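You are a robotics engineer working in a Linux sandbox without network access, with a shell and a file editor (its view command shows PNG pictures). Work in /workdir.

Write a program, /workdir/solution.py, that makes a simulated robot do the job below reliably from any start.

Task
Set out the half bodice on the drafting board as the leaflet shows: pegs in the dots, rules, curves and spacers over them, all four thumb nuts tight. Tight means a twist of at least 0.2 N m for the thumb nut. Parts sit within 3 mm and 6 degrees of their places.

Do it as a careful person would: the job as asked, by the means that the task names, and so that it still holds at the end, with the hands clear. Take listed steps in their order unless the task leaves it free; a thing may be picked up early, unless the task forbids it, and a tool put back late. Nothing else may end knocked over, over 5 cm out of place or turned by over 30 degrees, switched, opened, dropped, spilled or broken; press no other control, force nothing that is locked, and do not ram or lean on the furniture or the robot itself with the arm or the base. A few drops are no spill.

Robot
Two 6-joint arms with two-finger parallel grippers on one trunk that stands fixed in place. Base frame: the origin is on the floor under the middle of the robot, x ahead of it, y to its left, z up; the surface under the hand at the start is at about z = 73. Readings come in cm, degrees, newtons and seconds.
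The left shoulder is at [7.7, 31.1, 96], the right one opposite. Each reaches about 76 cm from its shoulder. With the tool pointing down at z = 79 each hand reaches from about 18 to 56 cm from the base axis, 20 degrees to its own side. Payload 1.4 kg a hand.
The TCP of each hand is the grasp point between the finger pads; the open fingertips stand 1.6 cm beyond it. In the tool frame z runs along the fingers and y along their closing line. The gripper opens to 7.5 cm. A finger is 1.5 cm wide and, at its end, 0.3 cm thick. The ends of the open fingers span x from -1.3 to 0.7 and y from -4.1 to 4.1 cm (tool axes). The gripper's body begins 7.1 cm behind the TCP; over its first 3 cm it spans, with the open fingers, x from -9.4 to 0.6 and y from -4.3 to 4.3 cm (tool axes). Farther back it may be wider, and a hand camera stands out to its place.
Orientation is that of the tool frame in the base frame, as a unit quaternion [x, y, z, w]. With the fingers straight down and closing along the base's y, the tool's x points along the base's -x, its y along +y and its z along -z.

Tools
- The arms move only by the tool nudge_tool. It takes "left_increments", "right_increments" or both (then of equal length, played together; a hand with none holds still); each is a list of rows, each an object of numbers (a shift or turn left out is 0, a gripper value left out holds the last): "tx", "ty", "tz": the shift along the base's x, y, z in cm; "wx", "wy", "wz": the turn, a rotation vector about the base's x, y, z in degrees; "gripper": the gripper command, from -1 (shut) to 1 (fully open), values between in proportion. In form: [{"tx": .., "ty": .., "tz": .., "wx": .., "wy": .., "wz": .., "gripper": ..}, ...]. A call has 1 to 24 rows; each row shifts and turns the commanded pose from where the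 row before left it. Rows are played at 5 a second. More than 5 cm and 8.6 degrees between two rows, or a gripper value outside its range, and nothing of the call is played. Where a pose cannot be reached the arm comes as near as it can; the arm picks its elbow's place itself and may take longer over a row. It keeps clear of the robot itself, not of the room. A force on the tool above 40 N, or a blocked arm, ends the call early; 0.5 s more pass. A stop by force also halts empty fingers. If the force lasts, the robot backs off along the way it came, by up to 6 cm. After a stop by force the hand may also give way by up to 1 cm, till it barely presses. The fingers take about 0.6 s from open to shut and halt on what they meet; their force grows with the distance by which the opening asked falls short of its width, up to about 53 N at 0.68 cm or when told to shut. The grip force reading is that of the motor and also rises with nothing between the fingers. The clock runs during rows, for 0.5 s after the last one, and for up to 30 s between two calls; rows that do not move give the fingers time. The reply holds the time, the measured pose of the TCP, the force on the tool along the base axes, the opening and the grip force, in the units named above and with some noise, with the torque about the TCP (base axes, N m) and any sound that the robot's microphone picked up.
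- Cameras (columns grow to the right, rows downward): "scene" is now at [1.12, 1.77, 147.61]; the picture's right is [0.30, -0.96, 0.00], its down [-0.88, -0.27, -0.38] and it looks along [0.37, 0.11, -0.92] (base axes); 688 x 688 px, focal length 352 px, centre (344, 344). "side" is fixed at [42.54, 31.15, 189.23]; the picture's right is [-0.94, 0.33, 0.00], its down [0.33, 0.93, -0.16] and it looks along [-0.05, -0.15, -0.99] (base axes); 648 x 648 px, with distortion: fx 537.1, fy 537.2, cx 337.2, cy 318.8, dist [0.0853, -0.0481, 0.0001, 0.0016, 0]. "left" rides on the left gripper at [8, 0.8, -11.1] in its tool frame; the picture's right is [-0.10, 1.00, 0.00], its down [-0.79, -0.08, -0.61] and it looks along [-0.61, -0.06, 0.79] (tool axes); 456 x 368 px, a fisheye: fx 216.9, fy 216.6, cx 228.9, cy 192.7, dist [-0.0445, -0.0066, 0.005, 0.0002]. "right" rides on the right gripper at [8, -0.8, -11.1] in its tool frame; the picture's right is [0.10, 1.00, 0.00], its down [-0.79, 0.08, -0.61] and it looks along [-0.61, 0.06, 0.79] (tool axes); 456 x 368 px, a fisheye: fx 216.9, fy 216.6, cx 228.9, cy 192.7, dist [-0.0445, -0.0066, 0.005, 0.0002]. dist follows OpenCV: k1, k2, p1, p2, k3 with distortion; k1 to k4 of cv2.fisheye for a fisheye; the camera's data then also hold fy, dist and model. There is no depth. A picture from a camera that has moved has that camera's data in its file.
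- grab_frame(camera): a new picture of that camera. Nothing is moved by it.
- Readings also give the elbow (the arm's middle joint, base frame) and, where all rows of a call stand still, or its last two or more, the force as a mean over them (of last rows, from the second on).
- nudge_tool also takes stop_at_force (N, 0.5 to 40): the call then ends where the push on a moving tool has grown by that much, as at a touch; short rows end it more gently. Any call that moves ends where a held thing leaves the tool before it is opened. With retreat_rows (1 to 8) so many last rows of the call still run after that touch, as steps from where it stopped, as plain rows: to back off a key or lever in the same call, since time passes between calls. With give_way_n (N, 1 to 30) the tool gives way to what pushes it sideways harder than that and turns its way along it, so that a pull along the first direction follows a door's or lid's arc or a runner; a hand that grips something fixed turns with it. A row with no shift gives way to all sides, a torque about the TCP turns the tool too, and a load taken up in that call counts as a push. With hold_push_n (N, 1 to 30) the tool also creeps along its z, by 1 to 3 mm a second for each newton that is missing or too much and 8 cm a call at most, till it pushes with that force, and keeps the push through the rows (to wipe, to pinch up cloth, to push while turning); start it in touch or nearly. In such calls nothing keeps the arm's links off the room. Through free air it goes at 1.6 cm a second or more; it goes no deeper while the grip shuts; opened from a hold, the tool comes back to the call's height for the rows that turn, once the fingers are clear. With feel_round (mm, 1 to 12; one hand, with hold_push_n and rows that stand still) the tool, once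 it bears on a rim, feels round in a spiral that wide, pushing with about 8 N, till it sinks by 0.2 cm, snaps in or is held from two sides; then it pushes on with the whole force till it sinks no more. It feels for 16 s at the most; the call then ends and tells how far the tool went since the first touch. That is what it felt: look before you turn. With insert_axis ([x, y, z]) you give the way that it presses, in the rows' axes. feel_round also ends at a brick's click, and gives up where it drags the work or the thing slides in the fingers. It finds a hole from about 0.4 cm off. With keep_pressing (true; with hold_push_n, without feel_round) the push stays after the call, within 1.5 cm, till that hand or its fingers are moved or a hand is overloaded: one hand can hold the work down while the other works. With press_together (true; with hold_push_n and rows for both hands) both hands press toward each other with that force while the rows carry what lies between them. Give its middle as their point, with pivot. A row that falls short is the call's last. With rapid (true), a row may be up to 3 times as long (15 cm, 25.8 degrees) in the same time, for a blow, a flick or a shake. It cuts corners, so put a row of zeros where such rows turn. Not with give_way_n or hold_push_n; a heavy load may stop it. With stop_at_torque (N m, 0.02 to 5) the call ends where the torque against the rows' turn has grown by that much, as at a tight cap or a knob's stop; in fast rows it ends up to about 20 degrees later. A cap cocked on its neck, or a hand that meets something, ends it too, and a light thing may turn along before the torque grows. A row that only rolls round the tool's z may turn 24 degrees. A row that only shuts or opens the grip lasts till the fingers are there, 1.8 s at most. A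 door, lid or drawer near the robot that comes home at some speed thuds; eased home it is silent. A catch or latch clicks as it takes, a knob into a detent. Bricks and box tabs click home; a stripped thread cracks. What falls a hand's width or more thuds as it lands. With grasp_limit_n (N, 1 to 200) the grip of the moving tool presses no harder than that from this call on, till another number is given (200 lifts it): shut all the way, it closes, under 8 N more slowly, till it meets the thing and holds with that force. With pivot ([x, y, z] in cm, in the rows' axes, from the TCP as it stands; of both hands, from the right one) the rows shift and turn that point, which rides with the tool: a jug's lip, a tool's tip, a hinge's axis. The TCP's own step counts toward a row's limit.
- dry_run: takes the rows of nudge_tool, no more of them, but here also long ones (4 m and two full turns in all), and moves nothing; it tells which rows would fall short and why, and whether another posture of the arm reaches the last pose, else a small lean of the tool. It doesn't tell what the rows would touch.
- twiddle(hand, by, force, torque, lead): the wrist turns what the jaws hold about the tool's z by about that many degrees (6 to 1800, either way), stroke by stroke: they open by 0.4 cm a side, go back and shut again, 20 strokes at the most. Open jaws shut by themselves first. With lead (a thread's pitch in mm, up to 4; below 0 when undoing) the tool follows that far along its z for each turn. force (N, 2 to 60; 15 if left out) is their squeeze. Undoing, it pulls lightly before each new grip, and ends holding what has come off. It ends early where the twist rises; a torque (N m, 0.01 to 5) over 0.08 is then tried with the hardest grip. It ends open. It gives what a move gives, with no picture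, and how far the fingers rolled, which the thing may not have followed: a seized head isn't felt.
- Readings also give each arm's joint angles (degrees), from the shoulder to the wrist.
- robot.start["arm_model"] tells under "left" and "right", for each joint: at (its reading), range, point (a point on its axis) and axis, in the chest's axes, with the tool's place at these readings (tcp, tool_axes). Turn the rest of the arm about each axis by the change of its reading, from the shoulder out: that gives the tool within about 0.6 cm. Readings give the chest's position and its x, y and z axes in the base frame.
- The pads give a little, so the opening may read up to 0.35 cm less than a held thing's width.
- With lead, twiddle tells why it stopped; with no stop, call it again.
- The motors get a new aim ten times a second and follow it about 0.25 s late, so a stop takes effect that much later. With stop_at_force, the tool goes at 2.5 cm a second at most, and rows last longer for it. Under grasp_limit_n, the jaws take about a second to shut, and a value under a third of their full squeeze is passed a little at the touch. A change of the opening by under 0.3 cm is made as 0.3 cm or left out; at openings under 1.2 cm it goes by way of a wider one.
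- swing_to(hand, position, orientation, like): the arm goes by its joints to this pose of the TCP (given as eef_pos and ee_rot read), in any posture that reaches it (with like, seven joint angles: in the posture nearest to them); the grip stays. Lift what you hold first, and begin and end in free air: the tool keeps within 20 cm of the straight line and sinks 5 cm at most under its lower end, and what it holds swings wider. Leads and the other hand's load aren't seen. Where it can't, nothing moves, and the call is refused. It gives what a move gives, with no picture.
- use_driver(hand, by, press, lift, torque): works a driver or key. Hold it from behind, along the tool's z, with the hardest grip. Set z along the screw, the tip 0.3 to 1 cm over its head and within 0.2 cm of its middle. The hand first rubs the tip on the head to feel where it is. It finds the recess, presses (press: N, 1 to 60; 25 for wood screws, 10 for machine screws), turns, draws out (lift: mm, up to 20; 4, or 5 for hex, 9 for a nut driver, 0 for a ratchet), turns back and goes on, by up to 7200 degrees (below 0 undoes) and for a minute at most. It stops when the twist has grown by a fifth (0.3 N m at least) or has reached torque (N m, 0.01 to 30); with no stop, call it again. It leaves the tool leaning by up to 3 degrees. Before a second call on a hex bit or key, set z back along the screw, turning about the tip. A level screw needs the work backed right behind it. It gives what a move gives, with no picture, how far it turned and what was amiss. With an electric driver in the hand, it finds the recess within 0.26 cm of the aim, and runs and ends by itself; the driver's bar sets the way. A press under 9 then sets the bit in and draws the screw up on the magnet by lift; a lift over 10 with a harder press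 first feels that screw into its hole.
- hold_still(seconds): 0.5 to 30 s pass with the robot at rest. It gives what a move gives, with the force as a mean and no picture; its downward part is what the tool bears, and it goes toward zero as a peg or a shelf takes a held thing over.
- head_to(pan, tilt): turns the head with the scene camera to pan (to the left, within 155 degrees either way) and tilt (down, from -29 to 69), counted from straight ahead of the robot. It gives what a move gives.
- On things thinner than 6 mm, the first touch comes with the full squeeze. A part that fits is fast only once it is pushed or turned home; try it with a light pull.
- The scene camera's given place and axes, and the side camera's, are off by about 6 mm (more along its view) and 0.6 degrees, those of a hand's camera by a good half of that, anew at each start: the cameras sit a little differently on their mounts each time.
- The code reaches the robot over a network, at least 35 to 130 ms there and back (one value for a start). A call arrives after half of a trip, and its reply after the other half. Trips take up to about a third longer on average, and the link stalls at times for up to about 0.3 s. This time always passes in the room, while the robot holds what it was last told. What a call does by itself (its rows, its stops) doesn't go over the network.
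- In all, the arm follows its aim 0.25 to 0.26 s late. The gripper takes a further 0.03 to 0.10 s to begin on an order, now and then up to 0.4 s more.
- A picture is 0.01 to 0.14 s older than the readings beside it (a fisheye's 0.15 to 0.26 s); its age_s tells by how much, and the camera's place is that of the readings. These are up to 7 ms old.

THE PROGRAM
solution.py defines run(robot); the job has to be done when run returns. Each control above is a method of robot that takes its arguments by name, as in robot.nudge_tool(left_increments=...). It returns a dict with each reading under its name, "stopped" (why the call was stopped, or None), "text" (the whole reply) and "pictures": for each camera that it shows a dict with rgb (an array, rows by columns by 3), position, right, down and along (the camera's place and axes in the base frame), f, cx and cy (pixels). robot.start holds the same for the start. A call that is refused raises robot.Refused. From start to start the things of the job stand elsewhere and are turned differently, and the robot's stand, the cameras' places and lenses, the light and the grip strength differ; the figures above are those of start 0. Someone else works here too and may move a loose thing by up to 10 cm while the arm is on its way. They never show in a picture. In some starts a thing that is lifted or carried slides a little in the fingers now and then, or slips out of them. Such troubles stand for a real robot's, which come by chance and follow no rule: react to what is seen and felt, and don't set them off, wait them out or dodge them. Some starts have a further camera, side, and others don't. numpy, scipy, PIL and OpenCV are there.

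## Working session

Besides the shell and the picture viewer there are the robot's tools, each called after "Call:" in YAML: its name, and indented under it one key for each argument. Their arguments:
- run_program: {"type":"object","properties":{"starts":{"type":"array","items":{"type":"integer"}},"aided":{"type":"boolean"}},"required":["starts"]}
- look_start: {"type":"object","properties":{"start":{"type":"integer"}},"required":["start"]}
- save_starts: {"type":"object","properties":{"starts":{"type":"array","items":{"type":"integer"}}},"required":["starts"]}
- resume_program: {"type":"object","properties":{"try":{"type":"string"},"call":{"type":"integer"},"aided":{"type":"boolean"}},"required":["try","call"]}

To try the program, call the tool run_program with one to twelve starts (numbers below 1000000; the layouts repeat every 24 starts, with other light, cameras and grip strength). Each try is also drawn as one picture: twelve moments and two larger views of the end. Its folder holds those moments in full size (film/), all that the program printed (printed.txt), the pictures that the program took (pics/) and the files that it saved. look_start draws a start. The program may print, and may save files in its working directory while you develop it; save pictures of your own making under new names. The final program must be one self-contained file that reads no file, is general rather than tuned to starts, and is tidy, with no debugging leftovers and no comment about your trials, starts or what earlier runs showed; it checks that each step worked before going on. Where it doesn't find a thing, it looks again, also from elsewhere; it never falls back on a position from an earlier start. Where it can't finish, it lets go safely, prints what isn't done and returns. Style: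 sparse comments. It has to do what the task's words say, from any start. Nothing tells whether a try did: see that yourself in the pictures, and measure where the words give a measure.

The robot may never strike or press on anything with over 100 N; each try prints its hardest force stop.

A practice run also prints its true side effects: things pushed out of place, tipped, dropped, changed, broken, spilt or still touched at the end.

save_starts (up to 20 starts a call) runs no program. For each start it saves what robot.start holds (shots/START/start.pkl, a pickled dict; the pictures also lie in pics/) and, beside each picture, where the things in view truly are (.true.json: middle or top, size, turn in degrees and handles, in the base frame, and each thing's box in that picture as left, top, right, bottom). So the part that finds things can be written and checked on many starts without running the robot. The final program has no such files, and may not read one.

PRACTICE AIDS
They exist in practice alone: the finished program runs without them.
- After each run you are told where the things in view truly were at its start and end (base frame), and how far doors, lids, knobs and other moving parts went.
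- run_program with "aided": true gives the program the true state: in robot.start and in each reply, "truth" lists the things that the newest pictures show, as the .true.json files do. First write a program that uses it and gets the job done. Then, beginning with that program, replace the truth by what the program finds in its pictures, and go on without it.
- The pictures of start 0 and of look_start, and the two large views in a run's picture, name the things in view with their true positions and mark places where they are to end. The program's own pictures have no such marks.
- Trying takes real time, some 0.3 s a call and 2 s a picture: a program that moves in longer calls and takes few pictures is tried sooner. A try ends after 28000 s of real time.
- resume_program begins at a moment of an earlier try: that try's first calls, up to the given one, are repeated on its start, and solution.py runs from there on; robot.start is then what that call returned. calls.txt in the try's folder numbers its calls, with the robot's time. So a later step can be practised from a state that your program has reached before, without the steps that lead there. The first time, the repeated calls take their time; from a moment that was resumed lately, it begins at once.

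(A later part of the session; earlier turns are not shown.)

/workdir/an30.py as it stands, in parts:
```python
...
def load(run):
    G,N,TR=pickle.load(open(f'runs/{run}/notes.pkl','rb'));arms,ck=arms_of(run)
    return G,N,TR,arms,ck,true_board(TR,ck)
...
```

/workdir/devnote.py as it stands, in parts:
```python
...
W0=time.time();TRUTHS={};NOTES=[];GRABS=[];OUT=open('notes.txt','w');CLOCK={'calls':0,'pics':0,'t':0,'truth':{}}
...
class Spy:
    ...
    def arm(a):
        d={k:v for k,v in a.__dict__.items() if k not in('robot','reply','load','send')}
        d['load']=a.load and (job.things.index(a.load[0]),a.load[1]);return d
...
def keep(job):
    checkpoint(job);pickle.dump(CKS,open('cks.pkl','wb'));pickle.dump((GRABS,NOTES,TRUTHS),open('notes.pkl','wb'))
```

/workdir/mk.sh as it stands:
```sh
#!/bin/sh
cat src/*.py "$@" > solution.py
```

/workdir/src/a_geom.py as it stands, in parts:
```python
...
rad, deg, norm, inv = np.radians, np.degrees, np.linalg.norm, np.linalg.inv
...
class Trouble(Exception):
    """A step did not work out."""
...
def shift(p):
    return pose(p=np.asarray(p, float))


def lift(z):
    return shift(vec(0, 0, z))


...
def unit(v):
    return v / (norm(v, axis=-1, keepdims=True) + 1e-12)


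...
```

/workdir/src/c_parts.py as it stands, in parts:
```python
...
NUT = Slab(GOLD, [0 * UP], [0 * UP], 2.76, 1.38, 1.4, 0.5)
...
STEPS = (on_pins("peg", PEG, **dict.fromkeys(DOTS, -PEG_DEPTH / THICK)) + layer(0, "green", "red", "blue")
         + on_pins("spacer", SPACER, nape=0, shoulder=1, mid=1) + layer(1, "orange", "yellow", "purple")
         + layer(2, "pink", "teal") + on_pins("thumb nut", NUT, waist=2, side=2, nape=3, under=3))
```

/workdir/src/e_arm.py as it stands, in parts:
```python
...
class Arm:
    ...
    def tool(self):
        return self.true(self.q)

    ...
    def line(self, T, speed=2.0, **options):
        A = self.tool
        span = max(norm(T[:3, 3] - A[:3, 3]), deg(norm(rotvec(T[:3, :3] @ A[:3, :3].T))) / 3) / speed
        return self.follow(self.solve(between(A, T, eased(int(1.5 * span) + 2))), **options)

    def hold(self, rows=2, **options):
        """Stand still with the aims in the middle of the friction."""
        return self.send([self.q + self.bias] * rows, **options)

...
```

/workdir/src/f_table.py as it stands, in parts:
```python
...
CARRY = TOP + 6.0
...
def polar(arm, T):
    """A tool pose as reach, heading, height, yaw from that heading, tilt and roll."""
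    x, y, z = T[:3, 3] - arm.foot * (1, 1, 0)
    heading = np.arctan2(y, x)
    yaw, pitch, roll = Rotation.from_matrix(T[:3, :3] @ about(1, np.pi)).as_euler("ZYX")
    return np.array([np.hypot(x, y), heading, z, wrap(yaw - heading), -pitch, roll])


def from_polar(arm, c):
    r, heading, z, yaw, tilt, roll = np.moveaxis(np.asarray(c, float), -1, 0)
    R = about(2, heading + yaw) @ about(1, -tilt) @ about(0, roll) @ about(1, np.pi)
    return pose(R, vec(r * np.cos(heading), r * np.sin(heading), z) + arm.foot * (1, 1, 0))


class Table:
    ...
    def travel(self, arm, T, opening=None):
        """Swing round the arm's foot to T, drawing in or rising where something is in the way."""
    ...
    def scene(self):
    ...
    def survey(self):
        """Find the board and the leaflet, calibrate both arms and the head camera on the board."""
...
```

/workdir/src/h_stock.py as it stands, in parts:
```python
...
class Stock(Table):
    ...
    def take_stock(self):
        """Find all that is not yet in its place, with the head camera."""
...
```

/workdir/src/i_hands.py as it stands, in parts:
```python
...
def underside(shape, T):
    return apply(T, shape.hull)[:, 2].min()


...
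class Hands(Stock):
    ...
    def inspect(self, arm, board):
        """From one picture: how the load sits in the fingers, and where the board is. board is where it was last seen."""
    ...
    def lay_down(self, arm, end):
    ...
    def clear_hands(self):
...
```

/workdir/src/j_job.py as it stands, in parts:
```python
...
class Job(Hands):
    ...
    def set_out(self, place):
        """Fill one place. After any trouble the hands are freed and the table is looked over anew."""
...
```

```bash
cd /workdir && cat src/i_hands.py
```

```text
# ---------------------------------------------------------------- taking and putting

SLIDES = [(0.4, 0), (-0.4, 0), (0.8, 0), (-0.8, 0), (0, 3), (0, -3), (0, 6), (0, -6)]
PECKS = vec((0, 0, 1, -1, 0, 0, 2, -2), (0, 0, 0, 0, 0.8, -0.8, 0, 0), 0) * 0.12


def gripped(grip, start, tool):
    """A part's pose in the tool's frame once the jaws have squared it up between them."""
    off = shift(-PAD[0]) @ inv(start @ grip) @ tool @ shift(PAD[0])
    kept = pose(about(1, rotvec(off[:3, :3])[1]), off[:3, 3] * (1, 0, 1))
    return inv(grip @ shift(PAD[0]) @ kept @ shift(-PAD[0]))


def turned_like(shape, T, model):
    """T, turned as near to model as the part's symmetry allows."""
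    if shape.round and not askew(T):
        return flat(*T[:3, 3], yaw_of(model))
    turned = T @ turns(shape)
    return turned[norm((turned - model)[:, :3, :3], axis=(1, 2)).argmin()]


def underside(shape, T):
    return apply(T, shape.hull)[:, 2].min()


def holding(arm, shape):
    return abs(arm.opening - shape.width + 0.12) < 0.35


class Hands(Stock):
    def approach(self, leg, thing):
        """Bring the fingertips just over a thing, by sight. Gives its pose; None if it lies otherwise than planned."""
        arm, shape = leg.arm, thing.shape
        opening = 0 if leg.kind == "drag" else gape(shape)
        tips = lowest_corner(leg.start @ leg.grip, opening)
        depth = apply(leg.start, shape.hull)[:, 2].max() - tips
        self.travel(arm, lift(max(CARRY - tips, depth + 2.5)) @ leg.start @ leg.grip, opening)
        arm.hold()
        self.sight(arm, thing, True)
        for attempt in range(5):
            start = turned_like(shape, thing.pose, leg.start)
            if (apart(start, leg.start) > 1.5 or norm(rotvec((inv(start) @ leg.start)[:3, :3])) > rad(10)
                    or slack(arm.solve(start @ leg.grip)) < -2):
                self.rise(arm)
                return None
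            T = lift(depth + 0.8) @ start @ leg.grip
            if attempt == 4 or attempt and norm((apply(T, PAD) - apply(arm.tool, PAD))[:, :2]) < 0.25:
                return start
            if attempt:
                arm.line(lift(2) @ T, rest=0)
            arm.line(T, rest=3)
            self.sight(arm, thing, False)

    @staticmethod
    def come_down(arm, T):
        """Land at T from above; the joints' friction is taken up better each time."""
        for attempt in range(3):
            if attempt:
                arm.line(lift(1.8) @ T, rest=0)
            arm.line(T, speed=1.3, rest=3)
            note("land", (apply(arm.tool, PAD) - apply(T, PAD))[0] * 10)  #D
            if norm((apply(arm.tool, PAD) - apply(T, PAD))[0, :2]) < 0.25:
                return

    def take(self, leg, thing, start):
        """Grip a thing, with the fingertips down on what it stands on, and lift it."""
        arm, shape = leg.arm, thing.shape
        T = start @ leg.grip
        ground = lowest_corner(T, gape(shape))
        grounded = self.relief(thing).depth(apply(T, finger_points(gape(shape), FINGER[:1])), 0) > -0.12
        self.come_down(arm, arm.raised(T, 0.45 * grounded, PAD))
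        over = arm.touch(ground) if grounded else 0
        if over > 0.6:
            self.lose(thing, start)
            raise Trouble(f"the fingers came down on something beside the {thing.name}")
        arm.hold(5, opening=0)
        note("grip", thing.name, "over", over, "off", (apply(arm.tool, PAD) - apply(T, PAD))[0] * 10, "width", arm.opening)  #D
        if not holding(arm, shape):
            self.lose(thing, start)
            raise Trouble(f"the fingers did not close on the {thing.name}")
        settled = lift((grounded and over > -0.6) * (ground - lowest_corner(arm.tool, arm.opening))) @ arm.tool
        arm.gripped = gripped(leg.grip, start, settled)
        arm.load, arm.origin = (thing, arm.gripped), settled @ arm.gripped
        thing.lifted = True
        if shape is PEG:
            arm.line(lift(2.2) @ arm.tool, speed=0.7, rest=0, free=False)
        self.rise(arm)

    def drag(self, leg, thing, start):
        arm, way = leg.arm, (leg.end - leg.start)[:3, 3]
        T = start @ leg.grip
        self.come_down(arm, arm.raised(T, 0.45, PAD))
        over = arm.touch(lowest_corner(T, 0))
        note("drag", over, way, (arm.tool - T)[:3, 3] * 10)  #D
        arm.line(shift(way - 0.8 * UP) @ arm.tool, speed=0.6, rest=1, free=False)
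        note("dragged", (arm.tool - T)[:3, 3] - way, arm.reply[arm.hand + "_ft_force"])  #D
        self.lose(thing, shift(way) @ start)
        self.rise(arm)

    def rise(self, arm):
        T = arm.tool
        lowest = apply(T, PAD)[0, 2] - 0.5 if arm.load is None else underside(arm.load[0].shape, T @ arm.load[1])
        if lowest < CARRY - 0.5:
            arm.line(lift(CARRY - lowest) @ T, rest=0)

    def let_go(self, arm, opening):
        arm.load = None
        arm.hold(4, opening=opening)
        self.rise(arm)

    @staticmethod
    def see_peg(arm, picture):
        """A peg is loose in the rack, so its tip may hang to one side. Close over its hole the tip cannot be told from it."""
        T, ahead = arm.tool @ arm.load[1], about(2, yaw_of(arm.tool))[:, 0]
        if T[2, 3] > TOP + 1.8:
            slide = np.clip(picture.peg_tip(T, ahead), -1, 1)
            T = pose(rot(np.cross(ahead, UP) * slide / PEG_LENGTH) @ T[:3, :3], T[:3, 3] + slide * ahead)
            note("held", picture, arm.load[0], T, 1.0, 0, "slide", slide * 10, "lean", deg(ahead @ T[:3, 2]))  #D
            truth_note("peg")  #D
            arm.load = arm.load[0], inv(arm.tool) @ T

    @staticmethod
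    def see_load(arm, picture):
        """Measure how the load sits in the fingers; it may have slid or tipped between the pads."""
        thing, tool = arm.load[0], arm.tool
        shape = thing.shape
        frame = pose(about(2, yaw_of(tool)), apply(tool, PAD)[0])
        doubt = (rad(0.4), rad(1.2), 1e-4 if shape.round else rad(0.7), 0.2, 0.1, 0.04)

        def refit(start):
            return fit_part([picture], shape, start, frame, doubt, (3, 2, 1.5))

        expected, moved = tool @ arm.gripped, False
        T, share, count = refit(expected)
        if share <= 0.92:
            starts = [frame @ pose(about(1, rad(tip)), (slide, 0, 0)) @ inv(frame) @ expected for slide, tip in SLIDES]
            rival = max(map(refit, starts), key=lambda result: result[2])
            moved = (0.75 if shape.round else 0.9) * rival[2] - 3 > count
            if moved:
                unslid = refit(shift(frame[:3, 0] * (frame[:3, 0] @ (expected - rival[0])[:3, 3])) @ rival[0])
                T, share, count = rival if rival[2] > unslid[2] + 4 else unslid
        note("held", picture, thing, T, share, count, [int(moved)], "moved", (inv(frame) @ T @ inv(expected) @ frame)[:3, 3] * 10, deg(rotvec((inv(frame) @ T @ inv(expected) @ frame)[:3, :3])))  #D
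        if share > (0.36 if shape is SPACER else 0.45):
            arm.load = thing, inv(tool) @ T
            if moved:
                arm.gripped = arm.load[1]

    def check_load(self, arm):
        thing = arm.load[0]
        if not holding(arm, thing.shape):
            raise Trouble(f"the {thing.name} slipped out of the fingers")
        picture = arm.look()
        if not (thing.shape.round and askew(thing.pose)):
            (self.see_peg if thing.shape is PEG else self.see_load)(arm, picture)
        return picture

    def inspect(self, arm, board):
        """From one picture: how the load sits in the fingers, and where the board is. board is where it was last seen."""
        thing, picture = arm.load[0], self.check_load(arm)
        hide_thing(picture, thing.shape, arm.tool @ arm.load[1])
        self.hide_known(picture, thing)
        seen = self.see_board(picture)
        note("board", picture, None, seen, *picture.quality[:2], "moved", None if seen is None else apply(seen @ inv(self.board), arm.tool[:3, 3]) * 10 - arm.tool[:3, 3] * 10)  #D
        if seen is None and picture.shows(apply(self.board, LINES[0])).sum() > 80:
            raise Trouble("the board is not where it was")
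        return board if seen is None else seen

    def carry_over(self, arm, T):
        self.travel(arm, lift(max(CARRY - underside(arm.load[0].shape, T), 3)) @ T @ inv(arm.load[1]))
        arm.hold()

    def lay_down(self, arm, end):
        thing = arm.load[0]
        self.carry_over(arm, end)
        self.check_load(arm)
        arm.line(lift(2.0 if thing.shape is PEG else 1.0) @ end @ inv(arm.load[1]))
        self.push_down(arm, end)
        if askew(thing.pose):
            self.lose(thing, end)
        else:
            thing.pose = levelled(arm.tool @ arm.load[1], end[2, 3])
        self.let_go(arm, gape(thing.shape))

    def line_up(self, arm, board, entry, mouths):
        """Bring the load's holes right over the mouths, by sight. Gives the board's pose as last seen."""
        shape = arm.load[0].shape
        gap = 0.5 + 0.022 * norm(mouths[-1] - mouths[0])
        for attempt in range(7):
            points, targets = apply(arm.load[1], shape.holes), apply(board, mouths)
            step, _, miss = arm.wrist_step(points, targets)
            over = (apply(arm.tool, points) - targets)[:, 2].min()
            note("aim", "step", deg(step), "miss", miss * 10, "over", over)  #D
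            if not 0.5 * gap < over < gap + 0.7 or np.abs(step).max() > rad(1.5):
                hover = arm.raised(board @ entry @ inv(arm.load[1]), gap, points)
                if over < gap + 1.5:
                    arm.line(lift(2) @ hover, rest=0)
                arm.line(hover, rest=3)
            elif miss < 0.07 or attempt == 6:
                break
            else:
                arm.trim(points, targets, 0.04)
            board = self.inspect(arm, board)
        return board

    def seat(self, leg, thing, place):
        """Bring the held thing's holes onto the pins, or a peg's tip into its hole."""
        arm, shape = leg.arm, thing.shape
        end = inv(self.board) @ leg.end
        order = norm((apply(end, shape.holes)[:, None] - place.mouths)[..., :2], axis=2).argmin(1)
        mouths = place.mouths[order] - 0.05 * UP
        span = mouths[-1] - mouths[0]
        entry = pose(rot(np.cross(span, UP) * span[2] / (span @ span + 1e-9)) @ end[:3, :3])
        entry[:3, 3] = (mouths - apply(entry, shape.holes))[[0, -1]].mean(0)
        self.carry_over(arm, leg.end)
        board = self.inspect(arm, self.board)
        for peck in PECKS @ about(2, yaw_of(leg.end @ leg.grip) - yaw_of(board)).T:
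            board = self.line_up(arm, board, shift(peck) @ entry, mouths + peck)
            points, targets = apply(arm.load[1], shape.holes), apply(board, mouths)
            z = targets[:, 2].mean()
            depth = z - arm.dip(points.mean(0), z - 0.55)
            shallowest = (targets - apply(arm.tool, points))[:, 2].min()
            note("dip", depth, shallowest, arm.arc_misses(arm.q, points, targets).ravel() * 10, arm.reply[arm.hand + "_ft_force"])  #D
            if shape is NUT and depth > 0.07 and self.catch_thread(arm, board @ end, z):
                return board @ end
            if shape is not NUT and depth > 0.25 and self.push_home(arm, board @ end, z, shape.holes[place.studs[order]]):
                return board @ end
            arm.look(); note("MISSED", thing.name); truth_note(thing.name)  #D
            height = apply(arm.tool, points)[:, 2].mean()
            if z - height < 0.55:
                higher = inv(arm.tool) @ lift(0.7 * np.clip(shallowest - 0.08, -0.4, 0.4)) @ arm.tool
                arm.gripped, arm.load = higher @ arm.gripped, (thing, higher @ arm.load[1])
            arm.line(lift(z + 3 - height) @ arm.tool, rest=2)
            board = self.inspect(arm, board)
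        raise Trouble(f"the {thing.name} does not go on")

    def push_down(self, arm, goal):
        """Lower the load to goal in short steps. Gives how far over it the load stops."""
        held = arm.load[1]
        left = (arm.tool @ held)[2, 3] - goal[2, 3]
        for _ in range(8):
            arm.line(lift(max(left - 1.1, -0.5)) @ goal @ inv(held), speed=0.6, rest=1, free=False)
            before, left = left, (arm.tool @ held)[2, 3] - goal[2, 3]
            note("down", left, (inv(goal) @ arm.tool @ held)[:2, 3] * 10, deg(rotvec((inv(goal) @ arm.tool @ held)[:3, :3])), arm.reply[arm.hand + "_ft_force"])  #D
            if left > before - 0.15 or left < 0.05:
                break
        return left

    def push_home(self, arm, goal, z, on_studs):
        """Push the load down from the mouths at height z. A hole may catch on a stud's ledge and has to be rocked off it."""
        if arm.load[0].shape is PEG:
            return self.push_down(arm, lift(0.2) @ goal) < 0.4
        left, held = self.push_down(arm, goal), arm.load[1]
        for force in (4, 6, 7) if len(on_studs) and goal[2, 3] + left < z - 0.55 else ():
            arm.look(); truth_note(arm.load[0].name)  #D
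            for point in apply(held, on_studs):
                arm.rock(point, force)
            note("rocked", force, (arm.tool @ held)[2, 3] - goal[2, 3], (inv(goal) @ arm.tool @ held)[:2, 3] * 10)  #D
            if apart(arm.tool @ held, goal) > 0.9:
                return False
            left = self.push_down(arm, goal)
            if left < 0.2:
                break
        return left < 0.3 and apart(arm.tool @ held, goal) < 0.5

    def catch_thread(self, arm, seat, stud_top):
        """Turn the held nut with a light push. True if it has sunk onto its stud."""
        held = arm.load[1]
        yaws = turning_room(arm, self.relief(arm.load[0]), seat, inv(held))
        height = stud_top - seat[2, 3]
        wind(arm, seat, inv(held), yaws[-1] if len(yaws) else nut_yaw(arm, seat) - 0.5, (height - 0.5, height - 0.8), free=False)
        sunk = stud_top - (arm.tool @ held)[2, 3]
        note("thread", sunk, (inv(seat) @ arm.tool @ held)[:2, 3] * 10, arm.reply[arm.hand + "_ft_force"], arm.reply[arm.hand + "_moment"])  #D
        return sunk > 0.35 and apart(arm.tool @ held, seat) < 0.5

    def confirm(self, arm, thing):
        """Let go, and look whether the thing lies in its place."""
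        shape = thing.shape
        self.let_go(arm, shape.width + 0.8)
        for _ in range(2):
            arm.hold()
            picture = arm.look()
            fingers = picture.open.copy()
            self.hide_known(picture)
            board = self.see_board(picture)
            goal = (self.board if board is None else board) @ thing.place.pose
            picture.open = fingers
            doubt = (rad(1), rad(1), 1e-4 if shape.round else rad(1), 0.2, 0.2, 0.2)
            T, share, count = fit_part([picture], shape, goal, goal, doubt, (4, 2.5, 1.5), TOP)
            note("confirm", picture, thing, T, share, count, board is not None, (inv(goal) @ T)[:3, 3] * 10, deg(rotvec((inv(goal) @ T)[:3, :3])))  #D
            truth_note(thing.name)  #D
            if share > least_share(shape) or thing.tight:
                return
            arm.line(lift(4) @ arm.tool)
        self.lose(thing, thing.pose)
        raise Trouble(f"the {thing.name} does not lie in its place")

    def run_down(self, thing):
        """Screw a nut down, stroke by stroke, and tighten it."""
        relief, seat, (G, own) = self.relief(thing), thing.pose, grips(NUT)
        options = [(arm, grip, turning_room(arm, relief, seat, grip), cost + 0.7 * arm.parked)
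                   for arm in self.arms for grip, cost in zip(G, own)]
        arm, grip, yaws, _ = min(options, key=lambda option: option[3] + 80 / (len(option[2]) + 0.01))
        if len(yaws) < 5:
            raise Trouble("there is no room to turn the nut")
        yaws = yaws[thing.spared:max(len(yaws) - thing.spared, thing.spared + 4)]
        note("strokes", arm.hand, deg(tilt_of(grip)), deg(yaws[0] - yaws[-1]), deg(arm.solve(round_nut(seat, yaws[[0, -1]], grip))).round().tolist())  #D
        if apart(arm.tool @ inv(grip), seat) > 0.5 or abs(arm.tool[2, 2] - grip[2, 2]) > 0.01 or not holding(arm, NUT):
            self.clear_hands()
            self.travel(arm, round_nut(seat, yaws[0], grip, 4.5), gape(NUT) + 1.2)
            arm.line(round_nut(seat, yaws[0], grip), speed=1.0)
        snug, begun = False, thing.turned
        while thing.turned < begun + rad(3000):
            if not any(wind(arm, seat, grip, yaws[0], rapid=True, rest=2, free=thing.turned < rad(500), regrip=gape(NUT) + 0.5) for _ in range(2)):
                thing.spared += 2
                raise Trouble("the hand could not swing round the nut")
            note("back", (arm.tool @ inv(grip))[:3, 3] - seat[:3, 3], arm.opening)  #D
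            if not holding(arm, NUT):
                self.confirm(arm, thing)
                raise Trouble("the fingers missed the nut")
            if snug and tighten(arm, seat, grip):
                thing.tight = True
                return arm
            brisk = thing.turned + yaws[0] - yaws[-1] < rad(1850)
            snug = not wind(arm, seat, grip, yaws[-1], rapid=brisk, rest=0, free=False, stop_at_torque=0.25)
            thing.turned += yaws[0] - nut_yaw(arm, seat)
            note("cw", deg(thing.turned), (arm.tool @ inv(grip))[:3, 3] - seat[:3, 3], arm.opening, arm.reply[arm.hand + "_ft_force"], arm.reply[arm.hand + "_moment"])  #D
        raise Trouble("the nut does not get tight")

    def set_aside(self, arm):
        """Lay the load on the bare board, or else back where it came from."""
        thing, held = arm.load
        self.rise(arm)
        self.follow_board(self.scene())
        relief = self.relief(thing)
        costs, ends = grip_costs(arm, relief, thing.shape, resting_places(self.board, relief, thing.shape), inv(held)[None], gape(thing.shape))
        self.lay_down(arm, ends[costs.argmin(), 0] if np.isfinite(costs).any() else arm.origin)

    def clear_hands(self):
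        for arm in self.arms:
            if arm.load is not None and holding(arm, arm.load[0].shape):
                self.set_aside(arm)
            elif not arm.parked:
                if arm.load is not None:
                    self.lose(arm.load[0], arm.tool @ arm.load[1])
                self.let_go(arm, arm.opening + 1 if arm.opening > 0.4 else 0)


def nut_yaw(arm, seat):
    x, y = seat[:2, 3] - arm.foot[:2]
    return np.arctan2(y, x) + wrap(yaw_of(arm.tool) + np.pi - np.arctan2(y, x))


def wind(arm, seat, grip, yaw, heights=(NUT_HOLD, NUT_HOLD), rapid=False, rest=1, **options):
    """Swing the hand round a stud."""
    start = nut_yaw(arm, seat)
    n = int(abs(deg(yaw - start)) / (14 if rapid else 7.5)) + 2
    t = (np.arange(1, n + 1) / n + eased(n)) / 2 if rapid else np.linspace(0.04, 1, n)
    path = round_nut(seat, start + t * (yaw - start), grip, np.interp(t, (0, 1), heights))
    return arm.follow(arm.solve(path), rest, rapid=rapid, **options)


def tighten(arm, seat, grip):
    """Turn on in small steps till the wrist feels twice the twist that is asked for, on top of its own friction."""
    start, twists = nut_yaw(arm, seat), []
    for step in rad(np.arange(2, 30, 2)):
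        arm.follow([arm.solve(round_nut(seat, start - step, grip))], free=False)
        twists.append(arm.reply[arm.hand + "_moment"][2])
        if min(twists[-2:]) > 0.5 and len(twists) > 1:
            break
    note("tighten", twists)  #D
    return max(twists) > 0.42
```

```bash
cd /workdir && cat src/j_job.py devnote.py sm.py vn.py ck.py dev.py an47.py ed.py
```

```text
# ---------------------------------------------------------------- the job

class Job(Hands):
    def choose(self, place):
        """The thing that is easiest to bring to a place, and the first leg of its way."""
        options = [(plan(self.arms, self.relief(thing), self.board, thing, self.board @ place.pose), thing)
                   for thing in self.loose(place.shape) if thing.pose is not None]
        options = [(leg, thing) for leg, thing in options if leg is not None]
        return min(options, key=lambda o: o[0].cost + 6 * self.doubts(place.shape, o[1].pose), default=(None, None))

    def bring(self, place):
        """Take one leg toward filling a place. Gives the arm that filled it, if one did."""
        leg, thing = self.choose(place)
        if leg is None:
            self.hunt(place.shape)
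            leg, thing = self.choose(place)
        if leg is None:
            raise Trouble(f"nothing for {place.name} is in sight and in reach")
        arm = leg.arm
        note("PLAN", place.name, arm.hand, leg.kind, leg.cost, "tilt", deg(tilt_of(leg.start @ leg.grip)), deg(tilt_of(leg.end @ leg.grip)), deg(lean_of(leg.start)), deg(lean_of(leg.end)), deg(arm.solve(leg.start @ leg.grip)).round(), deg(arm.solve(leg.end @ leg.grip)).round())  #D
        start = self.approach(leg, thing)
        if start is None:
            return None
        if leg.kind == "drag":
            return self.drag(leg, thing, start)
        self.take(leg, thing, start)
        if leg.kind == "relay":
            return self.lay_down(arm, leg.end)
        try:
            self.seat(leg, thing, place)
        except Trouble:
            if holding(arm, thing.shape) or apart(arm.tool @ arm.load[1], leg.end) > 0.6:
                raise
        thing.place, thing.pose, arm.load = place, self.board @ place.pose, None
        return arm

    def set_out(self, place):
        """Fill one place. After any trouble the hands are freed and the table is looked over anew."""
        upset = False
        for _ in range(16):
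            checkpoint(self)  #D
            try:
                if upset:
                    self.clear_hands()
                    self.take_stock()
                    upset = False
                while self.mishaps:
                    self.look_round(*self.mishaps.pop())
                arm = None if any(thing.place is place for thing in self.things) else self.bring(place)
                for thing in self.things:
                    if thing.place is place:
                        return self.confirm(self.run_down(thing) if place.shape is NUT else arm, thing)
            except (Trouble, self.robot.Refused) as trouble:
                note("TROUBLE", trouble)  #D
                print(f"Trying again for {place.name}: {trouble}.")
                upset = True
        raise Trouble(f"{place.name} could not be set")

    def withdraw(self):
        for _ in range(3):
            try:
                self.clear_hands()
                return self.park_all()
            except (Trouble, self.robot.Refused) as trouble:
                print(f"Trying again to withdraw: {trouble}.")


def run(robot):
    job, to_do = Job(robot), list(STEPS)
    try:
        job.survey()
        job.take_stock()
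        while to_do:
            job.set_out(to_do[0])
            to_do.pop(0)
        print("The half bodice is set out and its nuts are tight.")
    except Exception as trouble:
        print(f"Gave up: {trouble}. Not done: {', '.join(place.name for place in to_do)}.")
    job.withdraw()


import pickle,time,traceback,base64,zlib
np.set_printoptions(precision=2,suppress=True,linewidth=220)
W0=time.time();TRUTHS={};NOTES=[];GRABS=[];OUT=open('notes.txt','w');CLOCK={'calls':0,'pics':0,'t':0,'truth':{}}
def note(tag,*a):
    a=list(a)
    if a and isinstance(a[0],Picture):
        p,thing,T=a[:3];NOTES.append((tag,p.number,p.place,cv2.imencode('.png',p.open)[1],thing and thing.name,None if T is None else T.copy()))
        a=['#%d'%p.number,thing.name if thing else '']+a[3:]
    print('c%d t%d w%d'%(CLOCK['calls'],CLOCK['t'],time.time()-W0),tag,*[('%.2f'%x if isinstance(x,(float,np.floating)) else x) for x in a],file=OUT,flush=True)
def truth_note(name):
    note('TRUTH',name,[(t['centre'],t['yaw'],t['tilt']) for t in CLOCK.get('last',[]) if name in t['name']])
class Spy:
    def __init__(s,r): s.r=r;s.start=r.start;s.Refused=r.Refused
    def __getattr__(s,n):
        f=getattr(s.r,n)
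        def g(**k):
            r=f(**k);CLOCK['calls']+=1;CLOCK['t']=r.get('time_s',CLOCK['t'])
            if n=='grab_frame':
                CLOCK['pics']=CLOCK['calls'];GRABS.append(CLOCK['calls'])
                t=r.get('truth');CLOCK['last']=(t['things'] if isinstance(t,dict) else t) or [];TRUTHS[CLOCK['calls']]=CLOCK['last']

            if r.get('stopped'):note('STOP',r['stopped'])
            for line in r.get('text','').split('\n'):
                if 'sound' in line.lower() or 'heard' in line.lower(): note('SOUND',line)
            if n=='twiddle': note('TW',[l for l in r['text'].split('\n') if not l.startswith(('left_','right_','chest','head'))])
            return r
        return g
_init=Picture.__init__
def _new(s,d): _init(s,d);s.number=CLOCK.get('pics',0)
Picture.__init__=_new
SHAPES={**{n:s for n,(s,_) in PARTS.items()},'peg':PEG,'nut':NUT,'spacer':SPACER}
CKS={}
def checkpoint(job):
    import copy
    def arm(a):
        d={k:v for k,v in a.__dict__.items() if k not in('robot','reply','load','send')}
        d['load']=a.load and (job.things.index(a.load[0]),a.load[1]);return d
    CKS[CLOCK['calls']]=copy.deepcopy(dict(arms=[arm(a) for a in job.arms],things=[{k:(v if k!='place' or v is None else STEPS.index(v)) for k,v in t.__dict__.items() if k!='shape'} for t in job.things],
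        job={k:(v if k not in('letdowns','mishaps') else [([n for n in SHAPES if SHAPES[n] is a][0],b) for a,b in v]) for k,v in job.__dict__.items() if k not in('robot','arms','things')}))
    note('CHECKPOINT')
def restore(cls,robot,blob):
    calls,d=pickle.loads(zlib.decompress(base64.b64decode(blob)));CLOCK['calls']=calls
    job=cls.__new__(cls);job.__dict__.update(d['job']);job.letdowns=[(SHAPES[a],b) for a,b in job.letdowns];job.mishaps=[(SHAPES[a],b) for a,b in getattr(job,'mishaps',[])];job.robot=robot;job.things=[];job.arms=[]
    for t in d['things']:
        x=Thing(t['name'],SHAPES[t['name']]);x.__dict__.update(t);x.place=None if x.place is None else STEPS[x.place];job.things.append(x)
    for a in d['arms']:
        x=Arm.__new__(Arm);x.astray=False;x.__dict__.update(a);x.robot=robot;x.reply=robot.start
        x.load=a['load'] and (job.things[a['load'][0]],a['load'][1]);job.arms.append(x)
    return job
def keep(job):
    checkpoint(job);pickle.dump(CKS,open('cks.pkl','wb'));pickle.dump((GRABS,NOTES,TRUTHS),open('notes.pkl','wb'))
import sys,re,glob
for d in sorted(glob.glob(f'runs/{sys.argv[1]}_start*'),key=lambda s:int(s.split('start')[1])):
    out=[];cur=None;last=None
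    for l in open(d+'/notes.txt'):
        m=re.search(r'PLAN the (.*) (left|right) (seat|relay|drag) (\S+) tilt (\S+)',l)
        if m:
            w=m[1].split();name=w[0][:3] if w[-1]=='part' else w[0][:2]+w[-2][:2].title()
            if name!=last: out.append(' '+name+':')
            last=name;t=float(m[5]);out.append(m[2][0].upper()+('%d'%t if t>5 else '')+dict(seat='',relay='>',drag='~')[m[3]])
        elif ' dip ' in l: out.append('.')
        elif 'TROUBLE' in l: out.append('?' if 'in sight' in l else '!')
        elif ' STOP ' in l and 'torque' not in l: out.append('F')
        elif ' tighten ' in l: out.append('T')
        elif 'DONE' in l: out.append(' DONE')
        elif ' cpu ' in l: out.append(' '+' '.join(l.split()[1:3]))
    print(d.split('start')[1],re.sub(r'\?+','?',''.join(out)))
# view notes: vn.py run [filter] -> v/a.png
from dev import *
SH={**{n:s for n,(s,_) in PARTS.items()},'peg':PEG,'nut':NUT,'spacer':SPACER}
def pics(run):
    G=pickle.load(open(f"runs/{run}/notes.pkl","rb"))[0];F=sorted(glob.glob(f'runs/{run}/pics/*.png'),key=lambda f:int(os.path.basename(f).split('_')[0]))
    return dict(zip(G,F[-len(G):]))
def show(run,nums,k=2,crop=None,plain=False):
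    N=pickle.load(open(f'runs/{run}/notes.pkl','rb'))[1];P=pics(run);ims=[]
    for n in nums:
        if nums and n not in nums: continue
        p=Picture(loadpic(P[n]));im=canvas(p,k);im*=230/np.percentile(im,98)
        for tag,m,place,op,name,T in N:
            if m!=n or T is None or plain: continue
            p.place=place
            if name is None: dots(im,p.pixel(apply(T,np.vstack([LINES[0],DOT_RIMS[0]]))),k,(0,255,0),1 if k>2 else 0)
            else: dots(im,p.pixel(apply(T,SH[name].silhouette(apply(inv(T),place[:3,3]))[0])),k,(255,0,0),1)
        if crop: im=im[crop[1]*k:crop[3]*k,crop[0]*k:crop[2]*k].copy()
        ims.append(label(im,str(n)))
    return ims
OFF=0
if __name__=='__main__':
    import argparse;a=argparse.ArgumentParser();a.add_argument('run');a.add_argument('nums',type=int,nargs='*');a.add_argument('-k',type=int,default=2);a.add_argument('-c',type=int,nargs=4);a.add_argument('-n',type=int,default=2);a.add_argument('-o',type=int,default=0);a.add_argument('-p',action='store_true');a=a.parse_args();OFF=a.o
    save('v/a.png',tile(show(a.run,a.nums,a.k,a.c,a.p),a.n))
import sys,pickle,zlib,base64
run,c=sys.argv[1],int(sys.argv[2]);d=pickle.load(open(f'runs/{run}/cks.pkl','rb'))[c]
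open('blob.py','w').write('BLOB=%r\n'%base64.b64encode(zlib.compress(pickle.dumps((c,d)))).decode())
import pickle,json,glob,time,types,os,sys
exec(''.join(open(f).read() for f in sorted(glob.glob('/workdir/src/*.py'))))
np.set_printoptions(precision=2,suppress=True,linewidth=200)
def loadpic(f):
    d=json.load(open(f[:-4]+'.json'));d['rgb']=cv2.imread(f)[...,::-1];return d
def truth(st):
    T={}
    for f in glob.glob(f'/workdir/shots/{st%24}/pics/*.true.json'):
        for t in json.load(open(f))['things']:T[t['name'],tuple(t['centre'])]=t
    return list(T.values())
def startof(st): return pickle.load(open(f'/workdir/shots/{st}/start.pkl','rb'))
def save(n,a): cv2.imwrite(n,np.clip(a,0,255).astype(np.uint8)[...,::-1])
def tile(ims,cols):
    H=max(a.shape[0] for a in ims);W=max(a.shape[1] for a in ims)
    ims=[cv2.copyMakeBorder(a,0,H-a.shape[0],0,W-a.shape[1],0) for a in ims]
    while len(ims)%cols: ims.append(np.zeros_like(ims[0]))
    return np.vstack([np.hstack(ims[i:i+cols]) for i in range(0,len(ims),cols)])
def canvas(p,k=2): return cv2.resize(p.rgb,None,fx=k,fy=k,interpolation=cv2.INTER_CUBIC)
def dots(im,uv,k=2,col=(255,0,0),r=1):
    for u in np.reshape(uv,(-1,2)): cv2.circle(im,tuple(int(round(x)) for x in (u+.5)*k-.5),r,col,-1)
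def label(im,s): cv2.putText(im,s,(4,16),0,.55,(255,255,0),2);return im
def ortho(p,x0,x1,y0,y1,z,res,T=np.eye(4)):
    uv=p.pixel(apply(T,vec(np.arange(x1,x0,-res)[:,None],np.arange(y1,y0,-res),z))).astype(np.float32)
    return cv2.remap(p.rgb,uv,None,cv2.INTER_CUBIC)
def arms_of(run,c=None):
    C=pickle.load(open(f'/workdir/runs/{run}/cks.pkl','rb'));ck=C[c] if c else list(C.values())[-1];out={}
    for a in ck['arms']:
        x=Arm.__new__(Arm);x.__dict__.update(a);out[x.hand]=x
    return out,ck
def handpic(f,arms):
    a=arms['left' if 'left' in f else 'right'];p=Picture(loadpic(f))
    q=unchain(inv(shift(a.foot))@p.place@inv(a.given_mount));p.tool=a.true(q);p.place=p.tool@a.mount;return p
def picfiles(run): return sorted(glob.glob(f'/workdir/runs/{run}/pics/*.png'),key=lambda f:int(os.path.basename(f).split('_')[0]))

# disc detection margins in head pictures
from vn import *
import dev,sys
dev.note=lambda *a:0
SHP={**{n:s for n,(s,_) in PARTS.items()},'peg':PEG,'nut':NUT,'spacer':SPACER}
def jobat(run,c=None):
    C=pickle.load(open(f'runs/{run}/cks.pkl','rb'))
    if c is None: c=[k for k,v in C.items() if any(t['pose'] is not None for t in v['things'])][0]
    d=C[c];j=Job.__new__(Job);j.__dict__.update(d['job']);j.things=[];j.arms=[];j.letdowns=[]
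    for t in d['things']:
        x=Thing(t['name'],SHP[t['name']]);x.__dict__.update(t);x.place=None if x.place is None else STEPS[x.place];j.things.append(x)
    for a in d['arms']:
        x=Arm.__new__(Arm);x.astray=False;x.__dict__.update(a);x.load=None;j.arms.append(x)
    return j,c
class FR:
    def __init__(s,f): s.f=f
    def grab_frame(s,camera): return {'pictures':{camera:loadpic(s.f)}}
def stockpic(j,f):
    j.robot=FR(f);j.park_all=lambda:0;p=j.scene()
    hide_prism(p,apply(j.leaflet,LEAFLET),TABLE,LEAFLET_TOP)
    for t in j.things:
        if t.pose is not None and not t.shape.round or t.place is not None: hide_thing(p,t.shape,t.pose,-0.1 if t.place is None else .3)
    if j.rack is not None: hide_prism(p,apply(j.rack,RACK*(1,.8,1)),TABLE+1,RACK_TOP+1.5)
    hide_prism(p,apply(j.board,BOARD),TOP-.5,TOP)
    return p
if __name__=='__main__':
  out=[]
  for run in sorted(os.path.basename(r) for r in glob.glob('runs/03[134]_*')):
    try: j,c=jobat(run);P=pics(run)
    except Exception as e: continue
    f=[P[k] for k in P if k<=c and 'scene' in P[k]][-1];p=stockpic(j,f)
    s=''
    for shape,n in ((NUT,4),(SPACER,3)):
        F=dev.find_discs(p,shape,WORK_AREA,TABLE)
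        s+=' | '+' '.join('%.2f'%x for x,_ in F[:n])+' ; '+' '.join('%.2f(%.0f,%.0f)'%(x,*T[:2,3]) for x,T in F[n:n+1]).ljust(14)
        for x,T in F[:n]:
            hide_thing(p,shape,T,-.1)
            if T[1,3]<-35 or T[1,3]>62 or T[0,3]<25: s+='?(%.0f,%.0f)'%tuple(T[:2,3])
    print(run[2:].replace('_start','/'),s,flush=True)
def sub(f,a,b):
    f='src/'+[x for x in __import__('os').listdir('src') if x.startswith(f)][0]
    s=open(f).read();assert s.count(a)==1,(f,a,s.count(a));open(f,'w').write(s.replace(a,b))
```

```bash
cd /workdir && cat > exp21.py <<'EOF'
# recovery practice: the hand is opened on the way, then the normal flow has to cope
class Skip(Exception): pass
DROP=[None];_co=Hands.carry_over
def carry_over(j,arm,T):
    if DROP[0] is None: return _co(j,arm,T)
    f,DROP[0]=DROP[0],None;thing=arm.load[0]
    goal=lift(max(CARRY-underside(thing.shape,T),3))@T@inv(arm.load[1]);a,b=polar(arm,arm.tool),polar(arm,goal)
    if f: j.travel(arm,from_polar(arm,a+f*(b-a)))
    load,arm.load=arm.load,None
    if 0<f<1: arm.line(shift(4*unit((goal-arm.tool)[:3,3]*(1,1,0)))@arm.tool,opening=thing.shape.width+1)
    else: arm.hold(4,opening=thing.shape.width+1)
    arm.hold(4,opening=0);arm.load=load;note('DROP',thing.name,f,(arm.tool@load[1])[:3,3])
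    raise Trouble('dropped')
Hands.carry_over=carry_over
_seat=Hands.seat
def seat(j,leg,thing,place):
    if thing.shape is NUT:
        j.carry_over(leg.arm,leg.end);j.inspect(leg.arm,j.board);j.lay_down(leg.arm,leg.arm.origin);j.things.remove(thing);raise Skip()
    _seat(j,leg,thing,place)
Hands.seat=seat
_ck=checkpoint;_note=note;NT=[0,0]
def note(tag,*a):
    _note(tag,*a);NT[0]+=tag=='TROUBLE'
def checkpoint(job):
    _ck(job)
    if not NT[1] and (time.time()-W0>WALL or NT[0]>=5): NT[1]=1;raise Skip()
def run(robot):
    robot=Spy(robot);j=Job(robot);rng=np.random.default_rng(int(abs(robot.start['left_eef_pos'][0])*100)+SEED)
    try:
        j.survey();j.take_stock()
        for k,p in TODO:
            if time.time()-W0>WALL: break
            DROP[0]=rng.choice([0,0,0.15,0.3,0.5,0.7,1.0]) if rng.random()<p else None;NT[:]=0,0
            try: j.set_out(STEPS[k]);note('SET',k)
            except (Skip,Trouble) as e:
                note('SKIP' if NT[1] else 'NUTOK' if isinstance(e,Skip) else 'FAILED',k,e);NT[1]=1;j.mishaps=[];j.clear_hands()
                if STEPS[k].shape is not NUT: j.take_stock()
        NT[1]=1;j.scene()
    except Exception: note('EXC',traceback.format_exc())
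    note('cpu',time.process_time());NT[1]=1;keep(j)
WALL=1000;SEED=0
TODO=[(0,1),(1,1),(5,1),(8,1),(16,1),(17,1)]
EOF
./mk.sh devnote.py exp21.py && python3 -c "import solution"
```

```text
(no output)
```

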